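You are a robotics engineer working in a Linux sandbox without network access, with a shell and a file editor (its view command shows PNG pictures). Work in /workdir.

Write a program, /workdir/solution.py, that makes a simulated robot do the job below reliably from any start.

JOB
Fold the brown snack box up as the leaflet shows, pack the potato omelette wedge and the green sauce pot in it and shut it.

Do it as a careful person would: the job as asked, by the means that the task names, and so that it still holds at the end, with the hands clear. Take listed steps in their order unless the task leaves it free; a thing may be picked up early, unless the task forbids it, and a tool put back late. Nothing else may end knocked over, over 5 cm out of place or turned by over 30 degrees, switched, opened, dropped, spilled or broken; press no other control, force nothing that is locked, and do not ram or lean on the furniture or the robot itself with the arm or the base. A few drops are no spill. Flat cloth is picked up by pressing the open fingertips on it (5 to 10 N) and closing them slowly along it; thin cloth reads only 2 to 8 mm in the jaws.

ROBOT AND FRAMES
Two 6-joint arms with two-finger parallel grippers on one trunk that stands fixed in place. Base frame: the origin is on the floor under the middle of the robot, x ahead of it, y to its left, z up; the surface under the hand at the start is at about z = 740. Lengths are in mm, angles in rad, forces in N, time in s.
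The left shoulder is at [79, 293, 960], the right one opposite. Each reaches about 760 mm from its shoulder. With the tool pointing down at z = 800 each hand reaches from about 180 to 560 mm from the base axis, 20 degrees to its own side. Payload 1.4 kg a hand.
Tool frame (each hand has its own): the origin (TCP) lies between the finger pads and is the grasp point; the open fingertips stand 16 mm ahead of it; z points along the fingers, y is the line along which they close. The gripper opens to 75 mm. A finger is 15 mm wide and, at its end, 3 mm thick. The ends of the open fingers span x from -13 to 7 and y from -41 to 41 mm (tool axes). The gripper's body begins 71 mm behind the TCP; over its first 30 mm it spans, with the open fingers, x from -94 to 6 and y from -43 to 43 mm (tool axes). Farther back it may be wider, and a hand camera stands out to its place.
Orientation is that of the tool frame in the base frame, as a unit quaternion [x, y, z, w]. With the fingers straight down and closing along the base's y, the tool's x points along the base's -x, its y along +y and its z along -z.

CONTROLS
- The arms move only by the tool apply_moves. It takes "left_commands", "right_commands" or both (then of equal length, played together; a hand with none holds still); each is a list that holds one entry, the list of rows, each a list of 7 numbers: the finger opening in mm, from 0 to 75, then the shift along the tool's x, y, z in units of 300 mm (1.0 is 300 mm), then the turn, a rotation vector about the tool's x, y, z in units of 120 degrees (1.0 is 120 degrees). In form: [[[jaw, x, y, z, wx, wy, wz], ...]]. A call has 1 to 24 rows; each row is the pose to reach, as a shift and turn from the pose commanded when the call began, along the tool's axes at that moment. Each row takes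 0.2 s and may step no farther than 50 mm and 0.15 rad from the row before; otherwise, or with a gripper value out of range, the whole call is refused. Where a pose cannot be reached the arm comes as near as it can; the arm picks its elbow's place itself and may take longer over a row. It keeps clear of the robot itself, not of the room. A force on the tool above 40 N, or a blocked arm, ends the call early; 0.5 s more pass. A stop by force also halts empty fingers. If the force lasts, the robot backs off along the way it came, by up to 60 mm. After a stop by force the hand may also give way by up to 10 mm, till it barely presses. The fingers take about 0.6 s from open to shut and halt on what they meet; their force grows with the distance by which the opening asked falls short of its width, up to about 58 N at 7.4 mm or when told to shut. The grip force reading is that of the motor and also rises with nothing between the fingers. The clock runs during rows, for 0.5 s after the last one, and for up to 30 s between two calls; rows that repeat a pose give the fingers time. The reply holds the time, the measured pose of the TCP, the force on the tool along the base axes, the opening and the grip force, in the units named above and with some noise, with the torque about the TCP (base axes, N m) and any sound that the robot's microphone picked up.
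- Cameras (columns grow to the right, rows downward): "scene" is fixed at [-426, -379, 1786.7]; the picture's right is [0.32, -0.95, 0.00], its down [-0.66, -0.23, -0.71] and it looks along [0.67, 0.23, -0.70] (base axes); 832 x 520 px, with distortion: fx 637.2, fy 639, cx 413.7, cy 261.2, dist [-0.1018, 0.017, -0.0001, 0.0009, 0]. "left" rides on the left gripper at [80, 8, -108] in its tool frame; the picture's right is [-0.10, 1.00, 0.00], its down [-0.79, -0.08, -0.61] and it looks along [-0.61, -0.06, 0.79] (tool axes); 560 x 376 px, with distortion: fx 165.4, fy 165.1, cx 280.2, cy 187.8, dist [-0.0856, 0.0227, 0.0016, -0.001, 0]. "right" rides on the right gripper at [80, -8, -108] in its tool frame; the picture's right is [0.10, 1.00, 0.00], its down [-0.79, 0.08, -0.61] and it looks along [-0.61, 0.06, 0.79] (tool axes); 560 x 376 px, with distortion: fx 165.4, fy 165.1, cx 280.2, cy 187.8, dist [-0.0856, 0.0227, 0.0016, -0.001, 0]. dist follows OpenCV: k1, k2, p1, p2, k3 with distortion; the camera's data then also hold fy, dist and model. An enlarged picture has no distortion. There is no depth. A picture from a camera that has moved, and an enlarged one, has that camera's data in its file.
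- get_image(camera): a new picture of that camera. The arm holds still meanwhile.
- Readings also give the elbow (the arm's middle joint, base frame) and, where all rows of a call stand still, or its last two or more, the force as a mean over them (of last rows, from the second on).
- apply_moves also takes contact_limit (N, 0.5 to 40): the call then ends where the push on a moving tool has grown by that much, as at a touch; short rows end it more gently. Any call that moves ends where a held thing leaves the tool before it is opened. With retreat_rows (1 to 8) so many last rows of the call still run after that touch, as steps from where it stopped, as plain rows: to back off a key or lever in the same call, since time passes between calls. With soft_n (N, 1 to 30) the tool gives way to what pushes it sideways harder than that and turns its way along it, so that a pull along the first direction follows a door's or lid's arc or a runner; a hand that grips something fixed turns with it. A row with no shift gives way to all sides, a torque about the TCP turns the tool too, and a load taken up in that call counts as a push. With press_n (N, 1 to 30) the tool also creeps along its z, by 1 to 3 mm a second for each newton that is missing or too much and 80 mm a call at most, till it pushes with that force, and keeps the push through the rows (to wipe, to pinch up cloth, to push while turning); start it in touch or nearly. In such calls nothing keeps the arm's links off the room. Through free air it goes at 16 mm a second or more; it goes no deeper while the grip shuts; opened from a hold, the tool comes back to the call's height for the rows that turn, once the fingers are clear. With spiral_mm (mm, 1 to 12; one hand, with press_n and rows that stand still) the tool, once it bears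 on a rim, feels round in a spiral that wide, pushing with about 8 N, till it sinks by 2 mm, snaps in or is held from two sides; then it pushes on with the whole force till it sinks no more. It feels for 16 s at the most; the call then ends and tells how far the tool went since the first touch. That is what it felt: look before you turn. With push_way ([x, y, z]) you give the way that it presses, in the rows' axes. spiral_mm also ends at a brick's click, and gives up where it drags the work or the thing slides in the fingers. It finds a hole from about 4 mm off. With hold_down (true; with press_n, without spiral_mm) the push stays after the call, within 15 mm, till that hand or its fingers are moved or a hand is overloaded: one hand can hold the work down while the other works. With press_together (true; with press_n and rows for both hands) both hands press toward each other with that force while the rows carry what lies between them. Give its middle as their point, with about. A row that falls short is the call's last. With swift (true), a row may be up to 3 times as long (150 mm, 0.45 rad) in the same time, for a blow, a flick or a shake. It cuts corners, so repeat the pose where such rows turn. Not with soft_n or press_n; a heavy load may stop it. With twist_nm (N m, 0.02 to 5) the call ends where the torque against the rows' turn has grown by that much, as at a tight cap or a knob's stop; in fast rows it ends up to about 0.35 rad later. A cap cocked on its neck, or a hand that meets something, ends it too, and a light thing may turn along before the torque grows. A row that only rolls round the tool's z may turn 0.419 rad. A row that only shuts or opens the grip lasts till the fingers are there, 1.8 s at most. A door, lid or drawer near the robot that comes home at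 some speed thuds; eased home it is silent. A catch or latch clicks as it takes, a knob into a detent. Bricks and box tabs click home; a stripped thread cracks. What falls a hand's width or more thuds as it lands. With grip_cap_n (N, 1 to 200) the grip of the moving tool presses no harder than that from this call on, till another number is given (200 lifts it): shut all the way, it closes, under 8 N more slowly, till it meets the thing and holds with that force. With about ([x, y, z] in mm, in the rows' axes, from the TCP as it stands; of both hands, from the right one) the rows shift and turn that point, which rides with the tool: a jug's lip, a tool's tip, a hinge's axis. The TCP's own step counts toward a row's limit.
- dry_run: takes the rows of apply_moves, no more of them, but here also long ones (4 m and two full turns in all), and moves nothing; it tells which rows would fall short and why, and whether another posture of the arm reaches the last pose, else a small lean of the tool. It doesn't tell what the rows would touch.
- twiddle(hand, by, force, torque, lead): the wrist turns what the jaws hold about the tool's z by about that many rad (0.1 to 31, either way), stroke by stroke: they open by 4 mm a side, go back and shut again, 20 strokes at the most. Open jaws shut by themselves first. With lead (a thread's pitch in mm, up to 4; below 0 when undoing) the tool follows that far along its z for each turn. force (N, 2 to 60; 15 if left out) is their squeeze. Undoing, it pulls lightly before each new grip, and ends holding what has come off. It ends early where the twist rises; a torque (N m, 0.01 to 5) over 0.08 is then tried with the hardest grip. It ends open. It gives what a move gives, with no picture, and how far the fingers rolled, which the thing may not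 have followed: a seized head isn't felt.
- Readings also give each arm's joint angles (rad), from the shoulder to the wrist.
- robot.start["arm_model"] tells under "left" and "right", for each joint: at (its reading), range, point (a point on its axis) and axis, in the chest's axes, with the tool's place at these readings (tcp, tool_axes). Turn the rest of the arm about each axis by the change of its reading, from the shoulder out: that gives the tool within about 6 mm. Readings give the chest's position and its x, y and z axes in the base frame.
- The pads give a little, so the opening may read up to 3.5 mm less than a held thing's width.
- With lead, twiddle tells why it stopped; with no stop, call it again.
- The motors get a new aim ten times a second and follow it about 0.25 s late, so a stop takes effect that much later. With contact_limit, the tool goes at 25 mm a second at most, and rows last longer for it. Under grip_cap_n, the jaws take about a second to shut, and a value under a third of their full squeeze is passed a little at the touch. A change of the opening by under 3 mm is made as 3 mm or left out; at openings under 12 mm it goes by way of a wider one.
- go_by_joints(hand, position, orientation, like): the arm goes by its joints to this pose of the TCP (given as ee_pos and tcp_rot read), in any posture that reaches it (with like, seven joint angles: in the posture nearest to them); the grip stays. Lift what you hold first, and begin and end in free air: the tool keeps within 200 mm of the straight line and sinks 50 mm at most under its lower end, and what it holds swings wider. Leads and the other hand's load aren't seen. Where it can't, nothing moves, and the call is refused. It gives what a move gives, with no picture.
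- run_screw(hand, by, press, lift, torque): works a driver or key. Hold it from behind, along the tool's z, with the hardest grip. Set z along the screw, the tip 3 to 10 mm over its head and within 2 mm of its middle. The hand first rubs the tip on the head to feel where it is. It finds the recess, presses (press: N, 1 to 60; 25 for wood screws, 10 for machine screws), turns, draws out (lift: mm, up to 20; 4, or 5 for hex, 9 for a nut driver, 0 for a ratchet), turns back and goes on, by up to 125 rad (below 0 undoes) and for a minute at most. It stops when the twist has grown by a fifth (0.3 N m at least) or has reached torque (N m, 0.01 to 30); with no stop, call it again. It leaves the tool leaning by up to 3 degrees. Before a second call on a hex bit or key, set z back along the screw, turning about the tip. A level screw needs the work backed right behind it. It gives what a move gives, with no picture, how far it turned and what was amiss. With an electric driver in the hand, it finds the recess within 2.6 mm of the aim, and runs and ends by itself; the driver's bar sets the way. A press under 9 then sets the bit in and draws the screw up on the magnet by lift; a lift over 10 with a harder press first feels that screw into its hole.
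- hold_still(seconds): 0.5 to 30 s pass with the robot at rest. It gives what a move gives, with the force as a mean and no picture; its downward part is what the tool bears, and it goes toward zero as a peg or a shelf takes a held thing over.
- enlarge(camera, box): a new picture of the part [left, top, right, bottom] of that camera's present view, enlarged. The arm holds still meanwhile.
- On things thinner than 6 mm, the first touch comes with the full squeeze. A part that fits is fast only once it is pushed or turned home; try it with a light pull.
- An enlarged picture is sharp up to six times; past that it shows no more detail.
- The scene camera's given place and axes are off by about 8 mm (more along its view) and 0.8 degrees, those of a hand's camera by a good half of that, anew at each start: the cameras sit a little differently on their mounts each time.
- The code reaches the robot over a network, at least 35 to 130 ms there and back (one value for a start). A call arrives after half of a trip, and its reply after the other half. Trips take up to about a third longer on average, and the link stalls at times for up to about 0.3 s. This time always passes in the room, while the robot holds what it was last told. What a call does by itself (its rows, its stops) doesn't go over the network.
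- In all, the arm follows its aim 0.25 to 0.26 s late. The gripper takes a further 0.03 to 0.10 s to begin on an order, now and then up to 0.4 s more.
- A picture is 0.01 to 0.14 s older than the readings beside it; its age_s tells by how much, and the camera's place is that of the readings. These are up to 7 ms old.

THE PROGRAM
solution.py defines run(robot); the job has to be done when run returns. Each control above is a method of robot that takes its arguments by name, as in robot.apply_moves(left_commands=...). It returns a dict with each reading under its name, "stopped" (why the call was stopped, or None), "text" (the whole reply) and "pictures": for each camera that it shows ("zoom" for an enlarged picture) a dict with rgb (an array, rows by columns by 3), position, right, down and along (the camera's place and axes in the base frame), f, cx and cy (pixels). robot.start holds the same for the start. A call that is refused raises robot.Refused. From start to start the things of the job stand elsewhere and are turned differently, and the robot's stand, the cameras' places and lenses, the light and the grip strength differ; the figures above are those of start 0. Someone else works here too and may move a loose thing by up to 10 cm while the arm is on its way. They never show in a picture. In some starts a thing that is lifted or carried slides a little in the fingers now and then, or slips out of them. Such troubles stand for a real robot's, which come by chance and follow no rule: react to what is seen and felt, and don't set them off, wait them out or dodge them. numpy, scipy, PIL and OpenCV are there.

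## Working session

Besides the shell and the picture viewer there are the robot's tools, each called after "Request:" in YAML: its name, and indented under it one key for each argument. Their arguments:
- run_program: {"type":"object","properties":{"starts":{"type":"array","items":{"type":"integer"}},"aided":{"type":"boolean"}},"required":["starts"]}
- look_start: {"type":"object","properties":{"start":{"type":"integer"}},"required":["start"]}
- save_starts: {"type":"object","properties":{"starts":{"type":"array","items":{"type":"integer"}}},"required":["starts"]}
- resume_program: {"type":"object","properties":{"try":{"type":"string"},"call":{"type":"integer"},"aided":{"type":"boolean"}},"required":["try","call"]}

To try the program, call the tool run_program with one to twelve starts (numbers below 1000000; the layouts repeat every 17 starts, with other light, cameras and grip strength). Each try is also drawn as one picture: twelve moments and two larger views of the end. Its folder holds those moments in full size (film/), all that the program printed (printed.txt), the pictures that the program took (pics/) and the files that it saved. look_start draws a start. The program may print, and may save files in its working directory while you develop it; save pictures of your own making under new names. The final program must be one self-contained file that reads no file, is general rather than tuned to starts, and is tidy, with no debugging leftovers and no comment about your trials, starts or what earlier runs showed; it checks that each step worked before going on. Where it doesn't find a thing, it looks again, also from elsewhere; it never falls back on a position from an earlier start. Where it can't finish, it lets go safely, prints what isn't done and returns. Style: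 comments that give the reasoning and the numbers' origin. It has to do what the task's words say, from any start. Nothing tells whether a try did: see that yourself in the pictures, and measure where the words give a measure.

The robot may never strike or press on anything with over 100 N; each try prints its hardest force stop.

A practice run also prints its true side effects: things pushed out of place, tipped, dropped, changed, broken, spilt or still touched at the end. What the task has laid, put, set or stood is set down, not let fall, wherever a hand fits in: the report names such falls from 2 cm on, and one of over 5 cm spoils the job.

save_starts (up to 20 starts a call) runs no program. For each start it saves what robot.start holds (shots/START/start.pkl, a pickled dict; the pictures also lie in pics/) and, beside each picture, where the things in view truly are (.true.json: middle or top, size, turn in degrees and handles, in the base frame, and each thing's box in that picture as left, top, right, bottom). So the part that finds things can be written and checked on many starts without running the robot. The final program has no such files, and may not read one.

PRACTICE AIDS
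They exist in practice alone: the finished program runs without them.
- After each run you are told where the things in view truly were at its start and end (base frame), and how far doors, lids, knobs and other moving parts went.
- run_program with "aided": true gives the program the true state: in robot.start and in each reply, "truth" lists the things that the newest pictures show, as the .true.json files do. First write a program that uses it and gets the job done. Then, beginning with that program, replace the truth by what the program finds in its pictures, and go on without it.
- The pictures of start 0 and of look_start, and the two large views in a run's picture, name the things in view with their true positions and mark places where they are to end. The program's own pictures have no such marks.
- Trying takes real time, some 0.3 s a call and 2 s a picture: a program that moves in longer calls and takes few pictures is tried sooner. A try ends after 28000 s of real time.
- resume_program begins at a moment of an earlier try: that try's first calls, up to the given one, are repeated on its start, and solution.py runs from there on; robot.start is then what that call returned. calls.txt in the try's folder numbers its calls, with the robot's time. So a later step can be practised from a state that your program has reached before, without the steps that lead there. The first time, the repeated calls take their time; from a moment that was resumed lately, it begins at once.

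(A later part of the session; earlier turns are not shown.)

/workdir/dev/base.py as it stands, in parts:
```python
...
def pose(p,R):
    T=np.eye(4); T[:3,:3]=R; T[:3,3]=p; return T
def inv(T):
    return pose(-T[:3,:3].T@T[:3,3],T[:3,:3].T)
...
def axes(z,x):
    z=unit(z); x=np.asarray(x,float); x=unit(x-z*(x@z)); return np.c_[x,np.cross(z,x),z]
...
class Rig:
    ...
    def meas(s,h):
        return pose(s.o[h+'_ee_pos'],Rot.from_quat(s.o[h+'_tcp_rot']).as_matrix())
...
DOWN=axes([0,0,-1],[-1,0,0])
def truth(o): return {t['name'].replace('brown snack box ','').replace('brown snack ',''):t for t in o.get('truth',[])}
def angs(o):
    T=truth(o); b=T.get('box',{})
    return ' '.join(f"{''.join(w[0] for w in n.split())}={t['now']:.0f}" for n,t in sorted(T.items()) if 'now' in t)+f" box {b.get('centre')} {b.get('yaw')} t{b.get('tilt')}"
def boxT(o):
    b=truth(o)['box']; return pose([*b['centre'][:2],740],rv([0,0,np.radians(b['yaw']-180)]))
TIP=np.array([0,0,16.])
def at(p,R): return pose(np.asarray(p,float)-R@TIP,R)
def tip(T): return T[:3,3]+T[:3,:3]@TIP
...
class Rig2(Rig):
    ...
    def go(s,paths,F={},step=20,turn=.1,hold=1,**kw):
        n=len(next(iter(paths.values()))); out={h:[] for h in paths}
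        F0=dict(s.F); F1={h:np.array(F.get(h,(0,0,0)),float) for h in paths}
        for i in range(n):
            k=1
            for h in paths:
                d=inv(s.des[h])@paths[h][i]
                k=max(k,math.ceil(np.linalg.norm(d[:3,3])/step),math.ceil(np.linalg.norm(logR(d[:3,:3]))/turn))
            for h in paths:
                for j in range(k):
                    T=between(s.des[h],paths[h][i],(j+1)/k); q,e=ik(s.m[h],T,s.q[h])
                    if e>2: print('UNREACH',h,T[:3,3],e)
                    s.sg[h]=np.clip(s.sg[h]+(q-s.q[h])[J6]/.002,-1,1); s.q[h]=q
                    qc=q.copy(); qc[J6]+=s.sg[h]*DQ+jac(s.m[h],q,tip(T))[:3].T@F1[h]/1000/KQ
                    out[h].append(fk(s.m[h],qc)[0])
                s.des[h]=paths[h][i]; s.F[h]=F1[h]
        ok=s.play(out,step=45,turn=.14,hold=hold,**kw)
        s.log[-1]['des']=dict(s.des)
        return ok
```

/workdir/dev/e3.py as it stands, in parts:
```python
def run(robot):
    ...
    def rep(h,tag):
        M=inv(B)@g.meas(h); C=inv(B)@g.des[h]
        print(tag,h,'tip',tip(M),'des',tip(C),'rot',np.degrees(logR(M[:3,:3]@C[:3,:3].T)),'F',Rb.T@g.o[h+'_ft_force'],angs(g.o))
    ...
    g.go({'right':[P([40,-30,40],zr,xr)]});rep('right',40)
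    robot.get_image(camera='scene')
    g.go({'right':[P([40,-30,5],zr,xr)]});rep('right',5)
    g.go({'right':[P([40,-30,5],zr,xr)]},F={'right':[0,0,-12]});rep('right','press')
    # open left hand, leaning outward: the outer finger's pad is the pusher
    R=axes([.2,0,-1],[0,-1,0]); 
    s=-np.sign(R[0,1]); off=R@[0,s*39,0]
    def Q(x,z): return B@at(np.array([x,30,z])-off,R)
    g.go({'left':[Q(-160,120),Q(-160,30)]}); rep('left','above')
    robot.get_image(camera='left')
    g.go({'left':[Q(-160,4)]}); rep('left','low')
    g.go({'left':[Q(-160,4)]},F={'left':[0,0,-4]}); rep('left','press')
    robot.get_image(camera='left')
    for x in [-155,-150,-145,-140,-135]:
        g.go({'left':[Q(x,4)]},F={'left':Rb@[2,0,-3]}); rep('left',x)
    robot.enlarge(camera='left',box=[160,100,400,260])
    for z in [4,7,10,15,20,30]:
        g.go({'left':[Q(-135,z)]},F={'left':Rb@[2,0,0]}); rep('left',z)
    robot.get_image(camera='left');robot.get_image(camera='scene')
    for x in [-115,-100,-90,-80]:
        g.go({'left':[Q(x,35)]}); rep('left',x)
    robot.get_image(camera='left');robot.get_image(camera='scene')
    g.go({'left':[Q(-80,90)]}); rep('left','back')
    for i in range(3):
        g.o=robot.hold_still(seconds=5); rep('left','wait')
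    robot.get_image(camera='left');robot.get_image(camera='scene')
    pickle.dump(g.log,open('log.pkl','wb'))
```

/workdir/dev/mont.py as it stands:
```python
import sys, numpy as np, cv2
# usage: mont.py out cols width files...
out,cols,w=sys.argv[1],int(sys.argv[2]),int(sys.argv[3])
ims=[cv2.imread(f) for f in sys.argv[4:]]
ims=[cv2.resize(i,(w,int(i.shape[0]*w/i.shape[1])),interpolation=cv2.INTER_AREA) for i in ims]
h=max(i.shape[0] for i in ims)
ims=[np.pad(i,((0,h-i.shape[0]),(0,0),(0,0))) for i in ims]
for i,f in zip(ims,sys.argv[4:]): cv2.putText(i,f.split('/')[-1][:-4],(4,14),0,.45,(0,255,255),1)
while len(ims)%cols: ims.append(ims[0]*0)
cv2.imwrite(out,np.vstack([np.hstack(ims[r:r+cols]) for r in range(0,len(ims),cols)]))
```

View /workdir/pics/m.png

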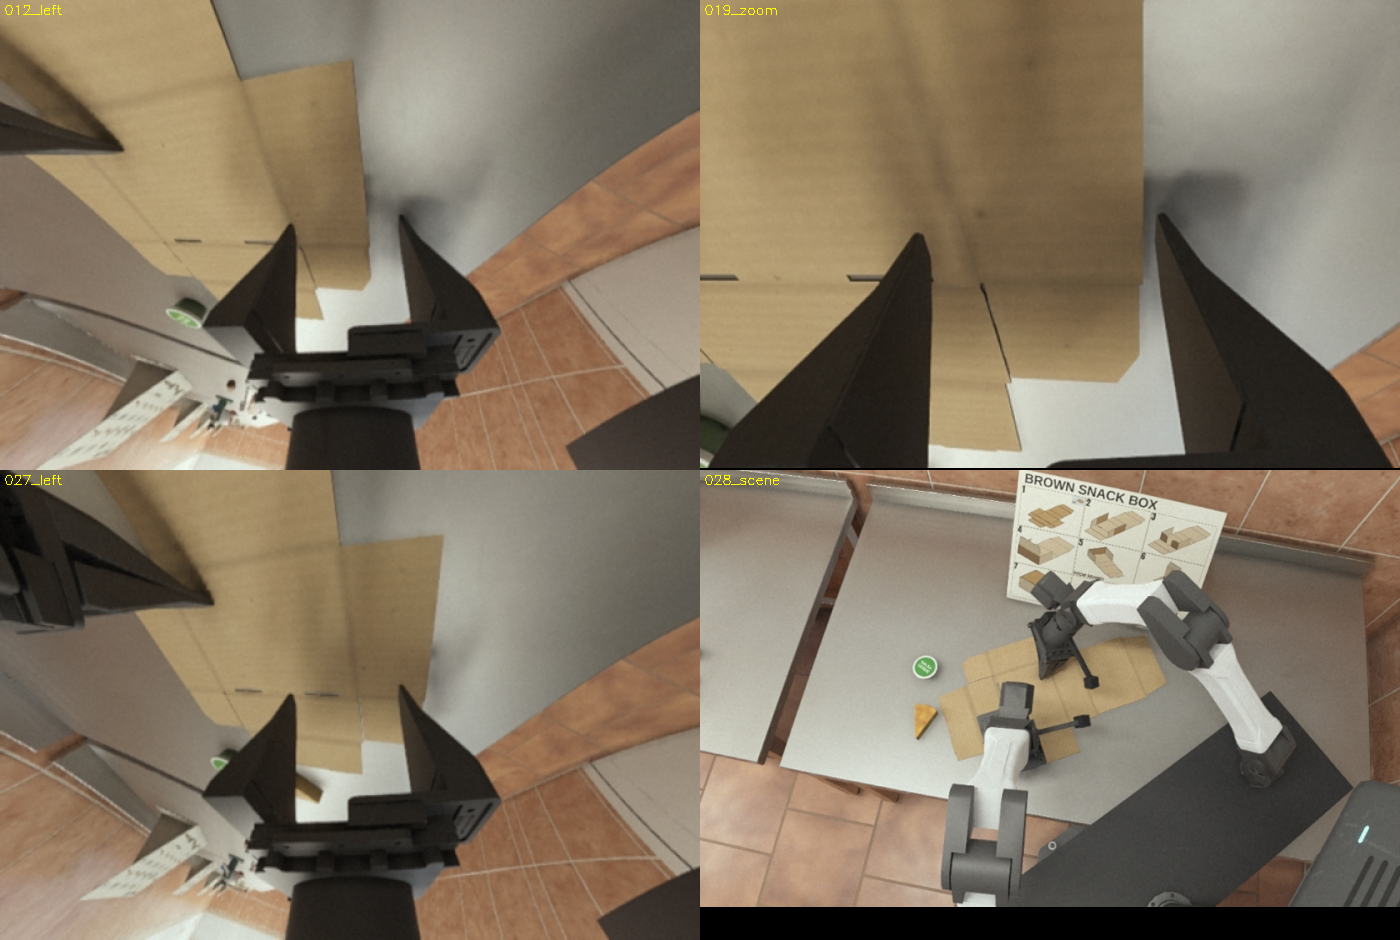

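```bash
cd /workdir/dev; python3 - <<'E'
s=open('e3.py').read()
a=s.index("    g.go({'left':[Q(-160,120)"); b=s.index("    for x in [-115,")
s=s[:a]+'''    g.go({'left':[Q(-152,120),Q(-152,30)]}); rep('left','above')
    g.go({'left':[Q(-152,4)]}); rep('left','low')
    g.go({'left':[Q(-152,2)]},F={'left':[0,0,-3]}); rep('left','press')
    robot.enlarge(camera='left',box=[280,140,370,200])
    for f in [1,2,3,4,5]:
        g.go({'left':[Q(-144,2)]},F={'left':Rb@[f,0,-3]}); rep('left',f)
    robot.enlarge(camera='left',box=[280,140,370,200])
    for f in [-2,-1,0,1]:
        g.go({'left':[Q(-144,2)]},F={'left':Rb@[3,0,f]}); rep('left',f)
    robot.enlarge(camera='left',box=[280,140,370,200])
    for z in [4,7,10,15,20,30]:
        g.go({'left':[Q(-140,z)]},F={'left':Rb@[2,0,0]}); rep('left',z)
    robot.get_image(camera='left');robot.get_image(camera='scene')
'''+s[b:]
open('e3.py','w').write(s)
E
sed -i 's/^def angs(o):/def angs(o,all=False):/; s/if .now. in t)+f" box/if "now" in t and abs(t["now"])>.5)+f" box/' base.py
cat base.py e3.py > ../solution.py
```

```text
(no output)
```

Request:
run_program:
  starts: [16]
  aided: true

```text
start 16: the program ran to its end; ended at 53 s after 40 calls; force stops 0; side effects: snack box is still touched; picture: runs/006_start16/film.png
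truly, at the start (base frame, mm): brown snack box middle [454.0, -51.0, 741.0], turned 165.0 degrees; potato omelette wedge middle [543.0, 170.0, 752.0], turned -49.0 degrees; brown snack box inside top [454.0, -53.0, 742.0], turned 165.0 degrees; green sauce pot middle [644.0, 100.0, 752.0], turned -161.0 degrees; brown snack box lid flap middle [383.0, -310.0, 741.0], turned to 0.0 degrees (shut 90.0, open 0.0); leaflet middle [599.0, -357.0, 873.0], turned -139.0 degrees; brown snack box lid middle [406.0, -228.0, 741.0], turned to -0.0 degrees (shut 90.0, open 0.0); brown snack box back wall middle [429.0, -141.0, 741.0], turned to -0.0 degrees (shut 90.0, open 0.0)
truly, at the end (base frame, mm): brown snack box middle [454.0, -51.0, 741.0], turned 164.0 degrees; potato omelette wedge middle [543.0, 170.0, 752.0], turned -49.0 degrees; brown snack box inside top [454.0, -53.0, 742.0], turned 164.0 degrees; green sauce pot middle [644.0, 100.0, 752.0], turned -161.0 degrees; brown snack box back wall middle [429.0, -141.0, 741.0], turned to 0.0 degrees (shut 90.0, open 0.0); brown snack box left side wall middle [562.0, -81.0, 741.0], turned to 0.0 degrees (shut 90.0, open 0.0); brown snack box right side wall middle [346.0, -21.0, 741.0], turned to 0.0 degrees (shut 90.0, open 0.0); brown snack box front wall middle [479.0, 38.0, 741.0], turned to -0.0 degrees (shut 90.0, open 0.0); brown snack box right ear middle [371.0, 64.0, 741.0], turned to 0.0 degrees (shut 90.0, open 0.0); brown snack box lid middle [405.0, -227.0, 741.0], turned to -0.0 degrees (shut 90.0, open 0.0); brown snack box left ear middle [586.0, 5.0, 741.0], turned to 0.0 degrees (shut 90.0, open 0.0); brown snack box wall top middle [488.0, 71.0, 741.0], turned to -0.0 degrees (shut 90.0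, open 0.0); brown snack box inner wall middle [497.0, 102.0, 741.0], turned to -0.0 degrees (shut 90.0, open 0.0); brown snack box lid flap middle [383.0, -309.0, 741.0], turned to 0.0 degrees (shut 90.0, open 0.0); leaflet middle [599.0, -357.0, 873.0], turned -139.0 degrees
truly, parts that move: brown snack box lid flap turns from 90 (shut) to 0 (open) degrees: 0 at the start, 0 to 0 on the way, 0 at the end; brown snack box lid turns from 90 (shut) to 0 (open) degrees: -0 at the start, -0 to -0 on the way, -0 at the end; brown snack box back wall turns from 90 (shut) to 0 (open) degrees: -0 at the start, -0 to -0 on the way, 0 at the end; brown snack box right ear turns from 90 (shut) to 0 (open) degrees: -0 at the start, -0 to -0 on the way, 0 at the end; brown snack box right side wall turns from 90 (shut) to 0 (open) degrees: -0 at the start, -0 to -0 on the way, 0 at the end; brown snack box inner wall turns from 90 (shut) to 0 (open) degrees: -0 at the start, -0 to -0 on the way, -0 at the end; brown snack box wall top turns from 90 (shut) to 0 (open) degrees: -0 at the start, -0 to -0 on the way, -0 at the end; brown snack box front wall turns from 90 (shut) to 0 (open) degrees: -0 at the start, -0 to -0 on the way, -0 at the end
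9.6] rot [ 0.3 -0.4  0.4] F [-6.3  1.6  3.5]  box [454.0, -51.0, 741.0] 165.0 t0
-2 left tip [-102.6   32.8   10. ] des [-105.8   30.     9.6] rot [ 0.3 -0.4  0.3] F [-4.9  2.   2.1]  box [454.0, -51.0, 741.0] 164.0 t0
-1 left tip [-102.5   32.6   10.2] des [-105.8   30.     9.6] rot [ 0.3 -0.4  0.3] F [-3.9  1.1  2.5]  box [454.0, -51.0, 741.0] 164.0 t0
0 left tip [-102.3   32.7   10.3] des [-105.8   30.     9.6] rot [ 0.2 -0.3  0.3] F [-5.1  1.9  1.2]  box [454.0, -51.0, 741.0] 164.0 t0
1 left tip [-102.2   32.6   10.9] des [-105.8   30.     9.6] rot [ 0.2 -0.4  0.3] F [-3.5  0.4  1.2]  box [454.0, -51.0, 741.0] 164.0 t0
4 left tip [-102.6   32.3   11.2] des [-101.8   30.    11.6] rot [ 0.1 -0.1  0.1] F [-6.5  1.   0.7]  box [454.0, -51.0, 741.0] 164.0 t0
7 left tip [-86.4  25.9  21.6] des [-101.8   30.    14.6] rot [-0.9 -2.9  0.2] F [ 2.9 -3.4 -2.3]  box [454.0, -51.0, 741.0] 164.0 t0
10 left tip [-84.5  25.   26.3] des [-101.8   30.    17.6] rot [-1.2 -3.4  0.2] F [ 2.  -0.6 -1.7]  box [454.0, -51.0, 741.0] 164.0 t0
15 left tip [-84.8  25.3  30.6] des [-101.8   30.    22.6] rot [-1.2 -3.4  0.2] F [ 4.3 -2.  -3. ]  box [454.0, -51.0, 741.0] 164.0 t0
20 left tip [-85.6  26.   35.4] des [-101.8   30.    27.6] rot [-1.2 -3.4  0.2] F [-0.6 -0.2 -2.7]  box [454.0, -51.0, 741.0] 164.0 t0
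30 left tip [-86.6  26.8  44.5] des [-101.8   30.    37.6] rot [-1.1 -3.2  0.2] F [ 0.6  0.6 -2.6]  box [454.0, -51.0, 741.0] 164.0 t0
-115 left tip [-76.8  30.2  43.7] des [-76.8  30.   42.6] rot [-0.   0.   0.2] F [-4.5  1.1 -0.2]  box [454.0, -51.0, 741.0] 164.0 t0
-100 left tip [-61.7  30.2  42.9] des [-61.8  30.   42.6] rot [-0.1 -0.1  0.2] F [-5.2  2.   1.3]  box [454.0, -51.0, 741.0] 164.0 t0
-90 left tip [-52.1  30.   42.5] des [-51.8  30.   42.6] rot [-0.   0.   0.2] F [-5.3  1.6  0. ]  box [454.0, -51.0, 741.0] 164.0 t0
-80 left tip [-41.8  30.3  44. ] des [-41.8  30.   42.6] rot [ 0.  -0.1  0.3] F [-5.8  2.4  0.5]  box [454.0, -51.0, 741.0] 164.0 t0
back left tip [-41.7  30.8  96.7] des [-41.8  30.   97.6] rot [0.1 0.2 0.2] F [-0.6  0.  -2. ]  box [454.0, -51.0, 741.0] 164.0 t0
wait left tip [-41.3  30.6  97.4] des [-41.8  30.   97.6] rot [0.2 0.1 0.1] F [-1.1 -0.2 -1.7]  box [454.0, -51.0, 741.0] 164.0 t0
wait left tip [-40.9  30.5  97.9] des [-41.8  30.   97.6] rot [0.2 0.  0.1] F [ 0.1 -0.5 -1.8]  box [454.0, -51.0, 741.0] 164.0 t0
wait left tip [-40.7  30.7  98.4] des [-41.8  30.   97.6] rot [0.2 0.  0.1] F [ 0.4  0.  -2.4]  box [454.0, -51.0, 741.0] 164.0 t0
```

```bash
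cd /workdir/runs/006_start16; cut -c1-110 printed.txt | sed -n 4,12p; cd pics; python3 /workdir/dev/mont.py /workdir/pics/m.png 3 500 *zoom.png
```

```text
above left tip [-115.8   28.1   37.1] des [-113.8   30.    37.6] rot [ 0.   0.2 -0.3] F [ 1.9 -0.   1.1]  box 
low left tip [-116.6   28.7   11.9] des [-113.8   30.    11.6] rot [ 0.   0.2 -0.3] F [ 0.5 -0.2  1.9]  box [4
press left tip [-119.1   29.8    9. ] des [-113.8   30.     9.6] rot [ 0.3  0.5 -0.3] F [-2.   1.6  6.2]  box 
1 left tip [-116.8   31.3    7.9] des [-105.8   30.     9.6] rot [ 0.5  2.  -0.5] F [-7.6  1.2  4.6]  box [454
2 left tip [-116.2   31.5    7.8] des [-105.8   30.     9.6] rot [ 0.6  2.2 -0.4] F [-6.  0.  6.]  box [454.0,
3 left tip [-103.    32.9   10.1] des [-105.8   30.     9.6] rot [ 0.2 -0.3  0.2] F [-4.7  0.1  2.5]  box [454
4 left tip [-102.5   33.1   10. ] des [-105.8   30.     9.6] rot [ 0.3 -0.4  0.3] F [-5.   2.2  3.9]  box [454
5 left tip [-102.    33.2   10.1] des [-105.8   30.     9.6] rot [ 0.3 -0.4  0.4] F [-6.3  1.6  3.5]  box [454
-2 left tip [-102.6   32.8   10. ] des [-105.8   30.     9.6] rot [ 0.3 -0.4  0.3] F [-4.9  2.   2.1]  box [45
```

View /workdir/pics/m.png

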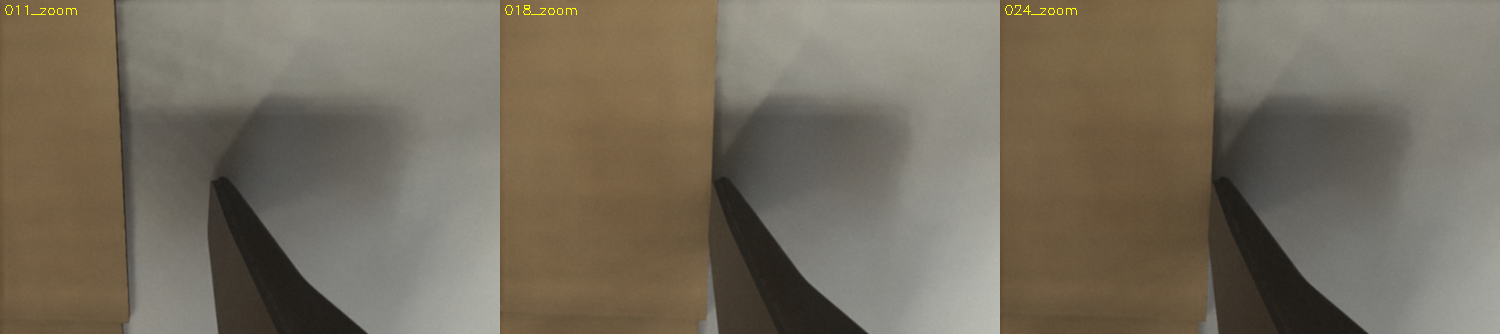

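```bash
cd /workdir/dev; cat > e4.py <<'E'
def run(robot):
    g=Rig2(robot); B=boxT(robot.start); Rb=B[:3,:3]
    def P(p,z,x): return B@at(p,axes(z,x))
    g.go({'right':[pose([330,-200,950],DOWN)],'left':[pose([330,200,950],DOWN)]},jaw={'left':75,'right':0})
    zr,xr=[0,.6,-1],[-1,0,0]
    g.go({'right':[P([50,-40,40],zr,xr)]})
    robot.get_image(camera='scene')
    g.go({'right':[P([50,-40,5],zr,xr)]})
    g.go({'right':[P([50,-40,5],zr,xr)]},F={'right':[0,0,-15]})
    def trial(name,R,pt,jaw,fl=5,fu=3):
        off=R@(np.array(pt)-TIP)
        def Q(x,z): return B@at(np.array([x,30,z])-off,R)
        def rep(tag):
            M=inv(B)@g.meas('left'); print(' ',name,tag,M[:3,3]+M[:3,:3]@pt,angs(g.o)[:-30])
        g.go({'left':[Q(-152,70),Q(-152,20)]},jaw={'left':jaw})
        g.go({'left':[Q(-152,2)]},F={'left':[0,0,-3]},step=6); rep('press')
        g.go({'left':[Q(-143,2)]},F={'left':Rb@[fl,0,-2]},hold=3); rep('push')
        g.go({'left':[Q(-143,2)]},F={'left':Rb@[fl+2,0,-3]},hold=1); rep('push')
        robot.enlarge(camera='left',box=[250,130,370,210])
        g.go({'left':[Q(-140,20)]},F={'left':Rb@[fu,0,0]},step=20); rep('lift')
        robot.get_image(camera='left')
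        g.go({'left':[Q(-175,30),Q(-175,70)]}); rep('away')
    for t in [0,-10,25,45]:
        R=axes([np.sin(np.radians(t)),0,-np.cos(np.radians(t))],[0,-1,0]); s=-np.sign(R[0,1])
        trial(f'pad{t}',R,[0,s*39,16],75)
    pickle.dump(g.log,open('log.pkl','wb'))
E
cat base.py e4.py > ../solution.py
```

```text
(no output)
```

Request:
run_program:
  starts: [16]
  aided: true

```text
start 16: the program ran to its end; ended at 48 s after 37 calls; force stops 1, the hardest at 49 N; side effects: snack box is still touched; picture: runs/007_start16/film.png
truly, at the start (base frame, mm): brown snack box middle [454.0, -51.0, 741.0], turned 165.0 degrees; potato omelette wedge middle [543.0, 170.0, 752.0], turned -49.0 degrees; brown snack box inside top [454.0, -53.0, 742.0], turned 165.0 degrees; green sauce pot middle [644.0, 100.0, 752.0], turned -161.0 degrees; brown snack box lid flap middle [383.0, -310.0, 741.0], turned to 0.0 degrees (shut 90.0, open 0.0); leaflet middle [599.0, -357.0, 873.0], turned -139.0 degrees; brown snack box lid middle [406.0, -228.0, 741.0], turned to -0.0 degrees (shut 90.0, open 0.0); brown snack box back wall middle [429.0, -141.0, 741.0], turned to -0.0 degrees (shut 90.0, open 0.0)
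truly, at the end (base frame, mm): brown snack box middle [459.0, -50.0, 741.0], turned 162.0 degrees; potato omelette wedge middle [543.0, 170.0, 752.0], turned -49.0 degrees; brown snack box inside top [458.0, -51.0, 742.0], turned 162.0 degrees; green sauce pot middle [644.0, 100.0, 752.0], turned -161.0 degrees; brown snack box back wall middle [430.0, -139.0, 741.0], turned to 0.0 degrees (shut 90.0, open 0.0); brown snack box left side wall middle [565.0, -85.0, 741.0], turned to 0.0 degrees (shut 90.0, open 0.0); brown snack box right side wall middle [352.0, -16.0, 741.0], turned to 0.0 degrees (shut 90.0, open 0.0); brown snack box right ear middle [380.0, 69.0, 741.0], turned to 0.0 degrees (shut 90.0, open 0.0); brown snack box lid middle [402.0, -224.0, 741.0], turned to -0.0 degrees (shut 90.0, open 0.0); brown snack box left ear middle [592.0, 0.0, 741.0], turned to 0.0 degrees (shut 90.0, open 0.0); brown snack box front wall middle [487.0, 39.0, 741.0], turned to 0.0 degrees (shut 90.0, open 0.0); brown snack box wall top middle [497.0, 70.0, 741.0], turned to -0.0 degrees (shut 90.0, open 0.0); brown snack box inner wall middle [507.0, 102.0, 741.0], turned to -0.0 degrees (shut 90.0, open 0.0); brown snack box lid flap middle [376.0, -305.0, 741.0], turned to 0.0 degrees (shut 90.0, open 0.0); leaflet middle [599.0, -357.0, 873.0], turned -139.0 degrees
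truly, parts that move: brown snack box lid flap turns from 90 (shut) to 0 (open) degrees: 0 at the start, 0 to 0 on the way, 0 at the end; brown snack box lid turns from 90 (shut) to 0 (open) degrees: -0 at the start, -0 to -0 on the way, -0 at the end; brown snack box back wall turns from 90 (shut) to 0 (open) degrees: -0 at the start, -0 to -0 on the way, 0 at the end; brown snack box right ear turns from 90 (shut) to 0 (open) degrees: -0 at the start, -0 to -0 on the way, 0 at the end; brown snack box right side wall turns from 90 (shut) to 0 (open) degrees: -0 at the start, -0 to 0.5 on the way, 0 at the end; brown snack box inner wall turns from 90 (shut) to 0 (open) degrees: -0 at the start, -0 to -0 on the way, -0 at the end; brown snack box wall top turns from 90 (shut) to 0 (open) degrees: -0 at the start, -0 to -0 on the way, -0 at the end; brown snack box front wall turns from 90 (shut) to 0 (open) degrees: -0 at the start, -0 to -0 on the way, 0 at the end
  pad0 press [-161.1   32.7    4.8]  box 
  pad0 push [-138.5   32.7    2.5]  box 
  pad0 push [-134.7   33.5    2.3]  box 
  pad0 lift [-118.1   26.5   23.1]  box 
  pad0 away [-176.6   30.1   68.6]  box 
  pad-10 press [-152.2   31.2   15.2]  box 
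  pad-10 push [-119.8   25.9    9.9]  box 
  pad-10 push [-88.8  23.1   3.3]  box 
  pad-10 lift [-117.6   29.8   14.7]  box 
  pad-10 away [-177.2   30.1   69.7]  box 
  pad25 press [-167.5   38.3    2.8]  box 
  pad25 push [-116.5   28.9   15.7]  box 
  pad25 push [-105.9   30.1   17.2]  box 
  pad25 lift [-115.9   29.6   32.8]  box 
UNREACH left [320.3  15.9 801. ] 7.606629795984918
UNREACH left [320.3  15.9 821. ] 7.606629795984788
UNREACH left [320.3  15.9 841. ] 7.606629795984954
  pad25 away [-176.1   32.7   69.5]  box 
UNREACH left [322.9  15.2 843. ] 7.197267597296148
UNREACH left [325.5  14.5 844.9] 5.810090022565298
UNREACH left [328.1  13.8 846.9] 3.3101974262365492
  pad45 press [-164.7   37.7    3.7]  box 
STOP stopped in row 3 (left hand): the force on the tool passed its limit at 49 N (the readings are from after the stop); the commanded pose is now the measured one
  pad45 push [-161.8   37.6    5.8]  box 
  pad45 push [-120.6   33.7   13.3]  box 
  pad45 lift [-119.5   29.5   34.1]  box 
UNREACH left [308.4  19.1 808.9] 9.235333672346595
UNREACH left [308.4  19.1 828.9] 9.23533367234628
UNREACH left [308.4  19.1 848.9] 9.235333672346508
  pad45 away [-175.5   32.5   67.9]  box
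```

```bash
cd /workdir/runs/007_start16/pics; python3 /workdir/dev/mont.py /workdir/pics/m.png 4 420 *zoom.png $(ls *left.png | grep -v ^000)
```

```text
(no output)
```

View /workdir/pics/m.png

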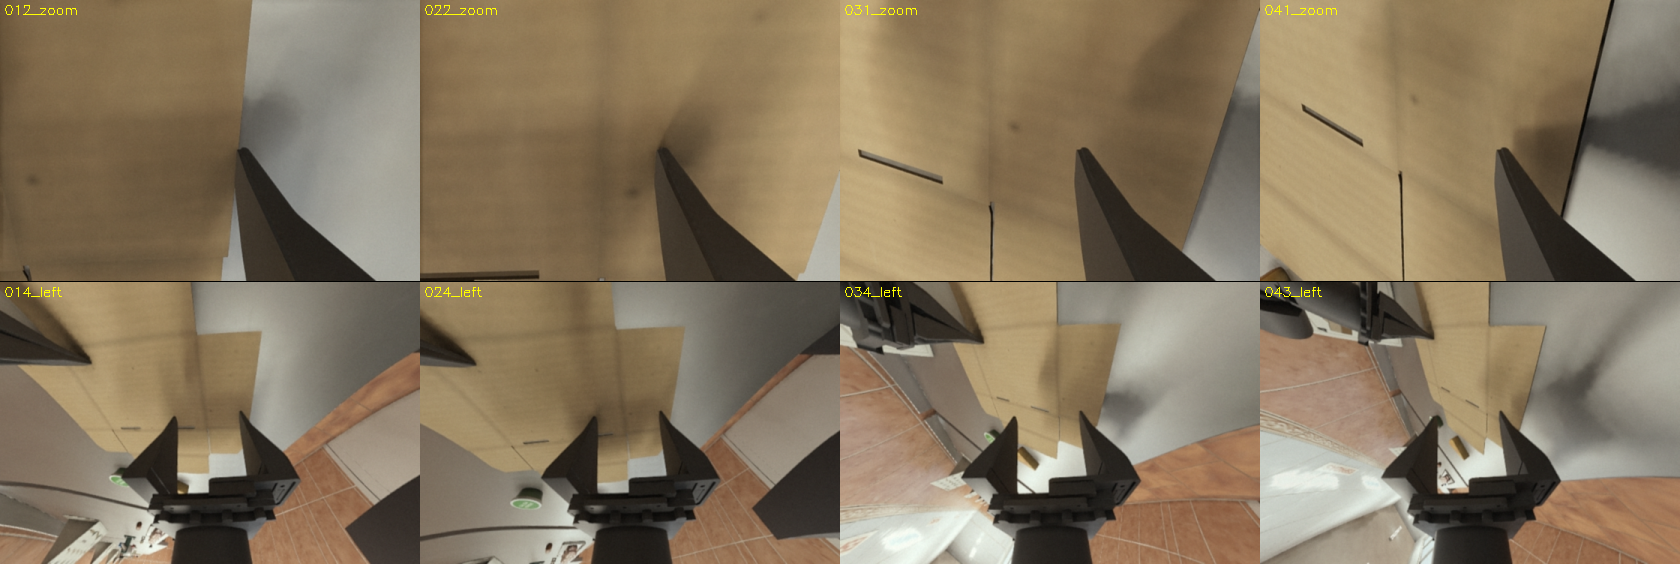

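```bash
cd /workdir/dev; cat > e5.py <<'E'
def run(robot):
    g=Rig2(robot); B=boxT(robot.start); Rb=B[:3,:3]
    def P(p,z,x): return B@at(p,axes(z,x))
    g.go({'right':[pose([330,-200,950],DOWN)],'left':[pose([330,250,950],DOWN)]},jaw={'left':75,'right':0})
    zr,xr=[0,.6,-1],[-1,0,0]
    g.go({'right':[P([50,-40,40],zr,xr)]})
    robot.get_image(camera='scene')
    g.go({'right':[P([50,-40,5],zr,xr)]})
    g.go({'right':[P([50,-40,5],zr,xr)]},F={'right':[0,0,-15]})
    t=22
    R=axes([np.sin(np.radians(t)),-.1,-np.cos(np.radians(t))],[0,-1,0]); s=-np.sign(R[0,1]); pt=np.array([0,s*37.5,16])
    off=R@(pt-TIP)
    def Q(x,z): return B@at(np.array([x,30,z])-off,R)
    def rep(tag):
        M=inv(B)@g.meas('left'); print(tag,M[:3,3]+M[:3,:3]@pt,'err',tip(M)-tip(inv(B)@g.des['left']),angs(g.o))
    g.go({'left':[Q(-165,100),Q(-165,-16)]}); rep('low')
    g.go({'left':[Q(-140,-16)]}); rep('in'); robot.get_image(camera='left')
    for x,z in [(-137,-8),(-133,0),(-128,10),(-122,20)]:
        g.go({'left':[Q(x,z)]}); rep((x,z))
    robot.get_image(camera='left')
    for x,z in [(-110,28),(-100,35),(-90,40),(-80,42)]:
        g.go({'left':[Q(x,z)]}); rep((x,z))
    robot.get_image(camera='left')
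    g.go({'left':[Q(-140,40)]}); rep('back')
    for i in range(2):
        g.o=robot.hold_still(seconds=5); rep('wait')
    robot.get_image(camera='left')
    g.go({'left':[Q(-160,40),Q(-160,15),Q(-120,15),Q(-100,35)]}); rep('again')
    for x,z in [(-80,42),(-65,40),(-55,35)]:
        g.go({'left':[Q(x,z)]}); rep((x,z))
    robot.get_image(camera='left')
    g.go({'left':[Q(-130,40)]}); rep('back')
    for i in range(3):
        g.o=robot.hold_still(seconds=10); rep('wait')
    robot.get_image(camera='left')
E
cat base.py e5.py > ../solution.py
```

```text
(no output)
```

Request:
run_program:
  starts: [8]
  aided: true

```text
start 8: the program ran to its end; ended at 76 s after 32 calls; force stops 0; side effects: snack box is still touched; picture: runs/008_start8/film.png
truly, at the start (base frame, mm): brown snack box middle [432.0, -111.0, 741.0], turned 177.0 degrees; potato omelette wedge middle [556.0, 153.0, 752.0], turned -171.0 degrees; brown snack box inside top [432.0, -112.0, 742.0], turned 177.0 degrees; green sauce pot middle [393.0, 127.0, 752.0], turned 123.0 degrees; brown snack box right side wall middle [320.0, -105.0, 741.0], turned to -0.0 degrees (shut 90.0, open 0.0); brown snack box right ear middle [325.0, -16.0, 741.0], turned to -0.0 degrees (shut 90.0, open 0.0); brown snack box back wall middle [427.0, -204.0, 741.0], turned to -0.0 degrees (shut 90.0, open 0.0); raw quail middle [420.0, 678.0, 771.0], turned -87.0 degrees; brown snack box front wall middle [437.0, -18.0, 741.0], turned to -0.0 degrees (shut 90.0, open 0.0); brown snack box wall top middle [438.0, 16.0, 741.0], turned to -0.0 degrees (shut 90.0, open 0.0); brown snack box inner wall middle [440.0, 49.0, 741.0], turned to -0.0 degrees (shut 90.0, open 0.0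); brown snack box lid middle [422.0, -293.0, 741.0], turned to -0.0 degrees (shut 90.0, open 0.0); brown snack box left side wall middle [544.0, -116.0, 741.0], turned to -0.0 degrees (shut 90.0, open 0.0); wooden spit handle middle [530.0, 670.0, 753.0], turned -90.0 degrees; brown snack box left ear middle [548.0, -27.0, 741.0], turned to -0.0 degrees (shut 90.0, open 0.0); brown snack box lid flap middle [418.0, -378.0, 741.0], turned to 0.0 degrees (shut 90.0, open 0.0)
truly, at the end (base frame, mm): brown snack box middle [447.0, -111.0, 741.0], turned 171.0 degrees; potato omelette wedge middle [556.0, 153.0, 752.0], turned -171.0 degrees; brown snack box inside top [447.0, -112.0, 742.0], turned 171.0 degrees; green sauce pot middle [393.0, 127.0, 752.0], turned 123.0 degrees; brown snack box right side wall middle [338.0, -94.0, 750.0], turned to 16.6 degrees (shut 90.0, open 0.0); brown snack box back wall middle [432.0, -203.0, 741.0], turned to 0.0 degrees (shut 90.0, open 0.0); brown snack box right ear middle [352.0, -6.0, 750.0], turned to 0.2 degrees (shut 90.0, open 0.0); brown snack box left side wall middle [558.0, -129.0, 741.0], turned to 0.0 degrees (shut 90.0, open 0.0); brown snack box lid middle [418.0, -292.0, 741.0], turned to -0.0 degrees (shut 90.0, open 0.0); brown snack box front wall middle [462.0, -19.0, 741.0], turned to -0.0 degrees (shut 90.0, open 0.0); brown snack box left ear middle [571.0, -41.0, 741.0], turned to 0.0 degrees (shut 90.0, open 0.0); brown snack box wall top middle [467.0, 14.0, 741.0], turned to 0.0 degrees (shut 90.0, open 0.0); brown snack box inner wall middle [472.0, 46.0, 741.0], turned to 0.0 degrees (shut 90.0, open 0.0); brown snack box lid flap middle [405.0, -376.0, 741.0], turned to 0.0 degrees (shut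 90.0, open 0.0); leaflet middle [786.0, -367.0, 873.0], turned -101.0 degrees
truly, parts that move: brown snack box right side wall turns from 90 (shut) to 0 (open) degrees: -0 at the start, -0 to 37.6 on the way, 16.6 at the end; brown snack box right ear turns from 90 (shut) to 0 (open) degrees: -0 at the start, -0 to 9.6 on the way, 0.2 at the end; brown snack box back wall turns from 90 (shut) to 0 (open) degrees: -0 at the start, -0 to -0 on the way, 0 at the end; brown snack box front wall turns from 90 (shut) to 0 (open) degrees: -0 at the start, -0 to -0 on the way, -0 at the end; brown snack box wall top turns from 90 (shut) to 0 (open) degrees: -0 at the start, -0 to -0 on the way, 0 at the end; brown snack box inner wall turns from 90 (shut) to 0 (open) degrees: -0 at the start, -0 to -0 on the way, 0 at the end; brown snack box lid turns from 90 (shut) to 0 (open) degrees: -0 at the start, -0 to -0 on the way, -0 at the end; brown snack box left side wall turns from 90 (shut) to 0 (open) degrees: -0 at the start, -0 to -0 on the way, 0 at the end
8] 62.11857571869837
(-100, 35) [-133.8   55.5   20. ] err [-35.2  12.9 -17.7] re=10 rsw=26 box [433.0, -110.0, 741.0] 176.0 t0
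UNREACH left [372.5 -76.2 808.8] 58.53447815785062
(-90, 40) [-128.3   55.7   26.3] err [-39.2  13.4 -17.1] re=10 rsw=35 box [433.0, -110.0, 741.0] 176.0 t0
UNREACH left [382.5 -76.8 810.8] 55.069692671339965
(-80, 42) [-126.    55.9   28.7] err [-46.7  13.8 -17.4] re=10 rsw=38 box [433.0, -110.0, 741.0] 176.0 t0
UNREACH left [367.5 -76.  810.3] 60.311376593864416
UNREACH left [352.6 -75.2 809.8] 65.82574419331287
UNREACH left [337.6 -74.4 809.3] 71.6252750747613
UNREACH left [322.6 -73.6 808.8] 77.72184721997073
back [-153.1   53.    32.1] err [-16.    8.9  -8.1] re=1 rsw=15 box [433.0, -110.0, 741.0] 176.0 t0
wait [-153.5   53.    32.1] err [-16.4   8.8  -8.1] re=1 rsw=15 box [433.0, -110.0, 741.0] 176.0 t0
wait [-153.5   53.2   32.3] err [-16.4   9.   -7.9] re=1 rsw=15 box [433.0, -110.0, 741.0] 176.0 t0
UNREACH left [302.6 -72.6 808.8] 86.33137051542899
UNREACH left [302.6 -72.6 796.3] 86.33137051542904
UNREACH left [302.6 -72.6 783.8] 86.33137051542893
UNREACH left [322.6 -73.6 783.8] 77.72184721997088
UNREACH left [342.6 -74.7 783.8] 69.65966413597008
UNREACH left [352.6 -75.2 793.8] 65.82574419331284
UNREACH left [362.6 -75.7 803.8] 62.11857571869851
again [-131.1   50.9   27. ] err [-32.6   8.4 -10.1] re=1 rsw=32 box [434.0, -110.0, 741.0] 176.0 t0
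UNREACH left [372.5 -76.2 807.3] 58.534478157850344
UNREACH left [382.5 -76.8 810.8] 55.06969267134
(-80, 42) [-126.2   52.1   31.5] err [-46.9  10.1 -14.6] re=2 rsw=38 box [434.0, -110.0, 741.0] 176.0 t0
UNREACH left [397.5 -77.6 808.8] 50.08790158426252
(-65, 40) [-119.8   56.2   26.9] err [-54.9  14.6 -18.7] re=1 rsw=32 box [441.0, -110.0, 741.0] 173.0 t0
UNREACH left [407.5 -78.1 803.8] 46.9047356142343
(-55, 35) [-114.    60.8   19.2] err [-58.9  19.3 -22.1] rsw=26 box [447.0, -112.0, 741.0] 171.0 t0
UNREACH left [388.8 -77.1 805.1] 52.96310112627813
UNREACH left [370.  -76.1 806.3] 59.41916921421168
UNREACH left [351.3 -75.1 807.6] 66.29797809555373
UNREACH left [332.6 -74.2 808.8] 73.62389836746576
back [-141.1   50.1   31.2] err [-13.8   6.7  -8.6] rsw=17 box [447.0, -112.0, 741.0] 171.0 t0
wait [-142.    50.4   30.7] err [-14.8   7.   -9.1] rsw=17 box [447.0, -111.0, 741.0] 171.0 t0
wait [-142.5   50.6   30.7] err [-15.3   7.1  -9.1] rsw=17 box [447.0, -111.0, 741.0] 171.0 t0
wait [-142.9   50.6   30.9] err [-15.7   7.1  -8.9] rsw=17 box [447.0, -111.0, 741.0] 171.0 t0
```

```bash
cd /workdir/dev; sed -i "s/if e>2: print('UNREACH',h,T\[:3,3\],e)/if e>2 and j==k-1: print('UNREACH',h,T[:3,3],round(e),q.round(2).tolist())/" base.py
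cat > e5.py <<'E'
def run(robot):
    g=Rig2(robot); B=boxT(robot.start); Rb=B[:3,:3]
    def P(p,z,x): return B@at(p,axes(z,x))
    g.go({'right':[pose([300,-250,950],DOWN)],'left':[pose([330,250,950],DOWN)]},jaw={'left':0,'right':75})
    zr,xr=[0.2,-.8,-1],[-1,.3,0]
    g.go({'left':[P([40,45,100],zr,xr),P([40,45,40],zr,xr)]})
    robot.get_image(camera='scene')
    g.go({'left':[P([40,45,5],zr,xr)]})
    g.go({'left':[P([40,45,5],zr,xr)]},F={'left':[0,0,-15]})
    h='right'
    def Q(x,z,t=22):
        R=axes([np.sin(np.radians(t)),0,-np.cos(np.radians(t))],[0,-1,0]); s=-np.sign(R[0,1]); pt=np.array([0,s*37.5,16])
        return B@at(np.array([x,-30,z])-R@(pt-TIP),R)
    def rep(tag):
        M=inv(B)@g.meas(h); print(tag,tip(M),'err',tip(M)-tip(inv(B)@g.des[h]),angs(g.o))
    g.go({h:[Q(-165,100),Q(-165,-16)]}); rep('low')
    g.go({h:[Q(-140,-16)]}); rep('in'); robot.get_image(camera=h)
    for x,z in [(-137,-8),(-133,0),(-128,10),(-122,20),(-110,30),(-100,35)]:
        g.go({h:[Q(x,z)]}); rep((x,z))
    robot.get_image(camera=h)
    for x,z,t in [(-92,40,10),(-82,42,0)]:
        g.go({h:[Q(x,z,t)]}); rep((x,z))
    robot.get_image(camera=h)
    g.go({h:[Q(-135,40,0)]}); rep('back')
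    for x,z in [(-82,42),(-70,42),(-60,40)]:
        g.go({h:[Q(x,z,0)]}); rep((x,z))
    robot.get_image(camera=h)
    g.go({h:[Q(-120,40,0)]}); rep('back')
    for x,z in [(-60,40),(-45,35),(-35,25)]:
        g.go({h:[Q(x,z,0)]}); rep((x,z))
    robot.get_image(camera=h)
    g.go({h:[Q(-110,40,0)]}); rep('back')
    for i in range(2):
        g.o=robot.hold_still(seconds=10); rep('wait')
    robot.get_image(camera=h)
E
cat base.py e5.py > ../solution.py
```

```text
(no output)
```

Request:
run_program:
  starts: [8]
  aided: true

```text
start 8: the program ran to its end; ended at 60 s after 32 calls; force stops 0; side effects: snack box is still touched; picture: runs/009_start8/film.png
truly, at the start (base frame, mm): brown snack box middle [432.0, -111.0, 741.0], turned 177.0 degrees; potato omelette wedge middle [556.0, 153.0, 752.0], turned -171.0 degrees; brown snack box inside top [432.0, -112.0, 742.0], turned 177.0 degrees; green sauce pot middle [393.0, 127.0, 752.0], turned 123.0 degrees; brown snack box right side wall middle [320.0, -105.0, 741.0], turned to -0.0 degrees (shut 90.0, open 0.0); brown snack box right ear middle [325.0, -16.0, 741.0], turned to -0.0 degrees (shut 90.0, open 0.0); brown snack box back wall middle [427.0, -204.0, 741.0], turned to -0.0 degrees (shut 90.0, open 0.0); raw quail middle [420.0, 678.0, 771.0], turned -87.0 degrees; brown snack box front wall middle [437.0, -18.0, 741.0], turned to -0.0 degrees (shut 90.0, open 0.0); brown snack box wall top middle [438.0, 16.0, 741.0], turned to -0.0 degrees (shut 90.0, open 0.0); brown snack box inner wall middle [440.0, 49.0, 741.0], turned to -0.0 degrees (shut 90.0, open 0.0); brown snack box lid middle [422.0, -293.0, 741.0], turned to -0.0 degrees (shut 90.0, open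 0.0); brown snack box left side wall middle [544.0, -116.0, 741.0], turned to -0.0 degrees (shut 90.0, open 0.0); wooden spit handle middle [530.0, 670.0, 753.0], turned -90.0 degrees; brown snack box left ear middle [548.0, -27.0, 741.0], turned to -0.0 degrees (shut 90.0, open 0.0); brown snack box lid flap middle [418.0, -378.0, 741.0], turned to 0.0 degrees (shut 90.0, open 0.0)
truly, at the end (base frame, mm): brown snack box middle [434.0, -113.0, 741.0], turned 178.0 degrees; potato omelette wedge middle [556.0, 153.0, 752.0], turned -171.0 degrees; brown snack box inside top [434.0, -114.0, 742.0], turned 178.0 degrees; green sauce pot middle [393.0, 127.0, 752.0], turned 123.0 degrees; brown snack box right side wall middle [328.0, -110.0, 759.0], turned to 35.1 degrees (shut 90.0, open 0.0); brown snack box front wall middle [437.0, -20.0, 741.0], turned to 0.0 degrees (shut 90.0, open 0.0); brown snack box wall top middle [438.0, 13.0, 741.0], turned to -0.0 degrees (shut 90.0, open 0.0); brown snack box left ear middle [548.0, -27.0, 741.0], turned to 0.0 degrees (shut 90.0, open 0.0); brown snack box left side wall middle [546.0, -117.0, 741.0], turned to 0.0 degrees (shut 90.0, open 0.0); brown snack box inner wall middle [439.0, 46.0, 741.0], turned to -0.0 degrees (shut 90.0, open 0.0); brown snack box right ear middle [331.0, -21.0, 759.0], turned to -0.0 degrees (shut 90.0, open 0.0); brown snack box back wall middle [431.0, -206.0, 741.0], turned to -0.0 degrees (shut 90.0, open 0.0); brown snack box lid middle [429.0, -296.0, 741.0], turned to -0.0 degrees (shut 90.0, open 0.0); brown snack box lid flap middle [426.0, -381.0, 741.0], turned to 0.0 degrees (shut 90.0, open 0.0); leaflet middle [786.0, -367.0, 873.0], turned -101.0 degrees
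truly, parts that move: brown snack box right side wall turns from 90 (shut) to 0 (open) degrees: -0 at the start, -0 to 74.1 on the way, 35.1 at the end; brown snack box right ear turns from 90 (shut) to 0 (open) degrees: -0 at the start, -0 to -0 on the way, -0 at the end; brown snack box back wall turns from 90 (shut) to 0 (open) degrees: -0 at the start, -0 to -0 on the way, -0 at the end; brown snack box front wall turns from 90 (shut) to 0 (open) degrees: -0 at the start, -0 to -0 on the way, 0 at the end; brown snack box wall top turns from 90 (shut) to 0 (open) degrees: -0 at the start, -0 to -0 on the way, -0 at the end; brown snack box inner wall turns from 90 (shut) to 0 (open) degrees: -0 at the start, -0 to -0 on the way, -0 at the end; brown snack box lid turns from 90 (shut) to 0 (open) degrees: -0 at the start, -0 to -0 on the way, -0 at the end; brown snack box left side wall turns from 90 (shut) to 0 (open) degrees: -0 at the start, -0 to -0 on the way, 0 at the end
low [-133.3  -30.7   -2.9] err [-3.1 -0.7 -0.9]  box [432.0, -112.0, 741.0] 177.0 t0
in [-104.5  -29.3   -1.6] err [0.7 0.7 0.3]  box [432.0, -112.0, 741.0] 177.0 t0
(-137, -8) [-102.   -29.1    5.9] err [ 0.2  0.9 -0.1]  box [432.0, -112.0, 741.0] 177.0 t0
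(-133, 0) [-101.2  -28.8   12.2] err [-3.   1.2 -1.8] rsw=6 box [432.0, -112.0, 741.0] 177.0 t0
(-128, 10) [-99.5 -28.6  21.1] err [-6.3  1.4 -2.9] rsw=14 box [432.0, -112.0, 741.0] 177.0 t0
(-122, 20) [-96.1 -29.1  29.9] err [-8.9  0.9 -4.2] rsw=23 box [432.0, -112.0, 741.0] 177.0 t0
(-110, 30) [-90.8 -31.3  37.2] err [-15.5  -1.3  -6.8] rsw=32 box [433.0, -113.0, 741.0] 178.0 t0
(-100, 35) [-83.  -33.8  42.2] err [-17.8  -3.8  -6.9] rsw=41 box [434.0, -113.0, 741.0] 178.0 t0
(-92, 40) [-66.8 -33.6  44.3] err [-11.8  -3.6  -2.2] rsw=61 box [434.0, -113.0, 741.0] 178.0 t0
(-82, 42) [-56.4 -32.7  43.8] err [-11.9  -2.7   1.8] rsw=74 box [434.0, -113.0, 741.0] 178.0 t0
back [-99.8 -28.   38.8] err [-2.3  2.  -1.2] rsw=35 box [434.0, -113.0, 741.0] 178.0 t0
(-82, 42) [-46.4 -29.3  43.2] err [-1.9  0.7  1.2] rsw=35 box [434.0, -113.0, 741.0] 178.0 t0
(-70, 42) [-34.1 -28.9  42.5] err [-1.6  1.1  0.5] rsw=35 box [434.0, -113.0, 741.0] 178.0 t0
(-60, 40) [-23.8 -29.4  40. ] err [-1.3  0.6  0. ] rsw=35 box [434.0, -113.0, 741.0] 178.0 t0
back [-84.2 -30.3  38.3] err [-1.7 -0.3 -1.7] rsw=35 box [434.0, -113.0, 741.0] 178.0 t0
(-60, 40) [-23.4 -29.4  39.6] err [-0.9  0.6 -0.4] rsw=35 box [434.0, -113.0, 741.0] 178.0 t0
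(-45, 35) [ -8.8 -29.3  35.3] err [-1.3  0.7  0.3] rsw=35 box [434.0, -113.0, 741.0] 178.0 t0
(-35, 25) [  1.9 -30.2  26. ] err [-0.6 -0.2  1. ] rsw=35 box [434.0, -113.0, 741.0] 178.0 t0
back [-74.6 -28.9  38.2] err [-2.1  1.1 -1.8] rsw=35 box [434.0, -113.0, 741.0] 178.0 t0
wait [-75.1 -28.7  37.9] err [-2.6  1.3 -2.1] rsw=35 box [434.0, -113.0, 741.0] 178.0 t0
wait [-75.5 -28.7  38. ] err [-3.   1.3 -2. ] rsw=35 box [434.0, -113.0, 741.0] 178.0 t0
```

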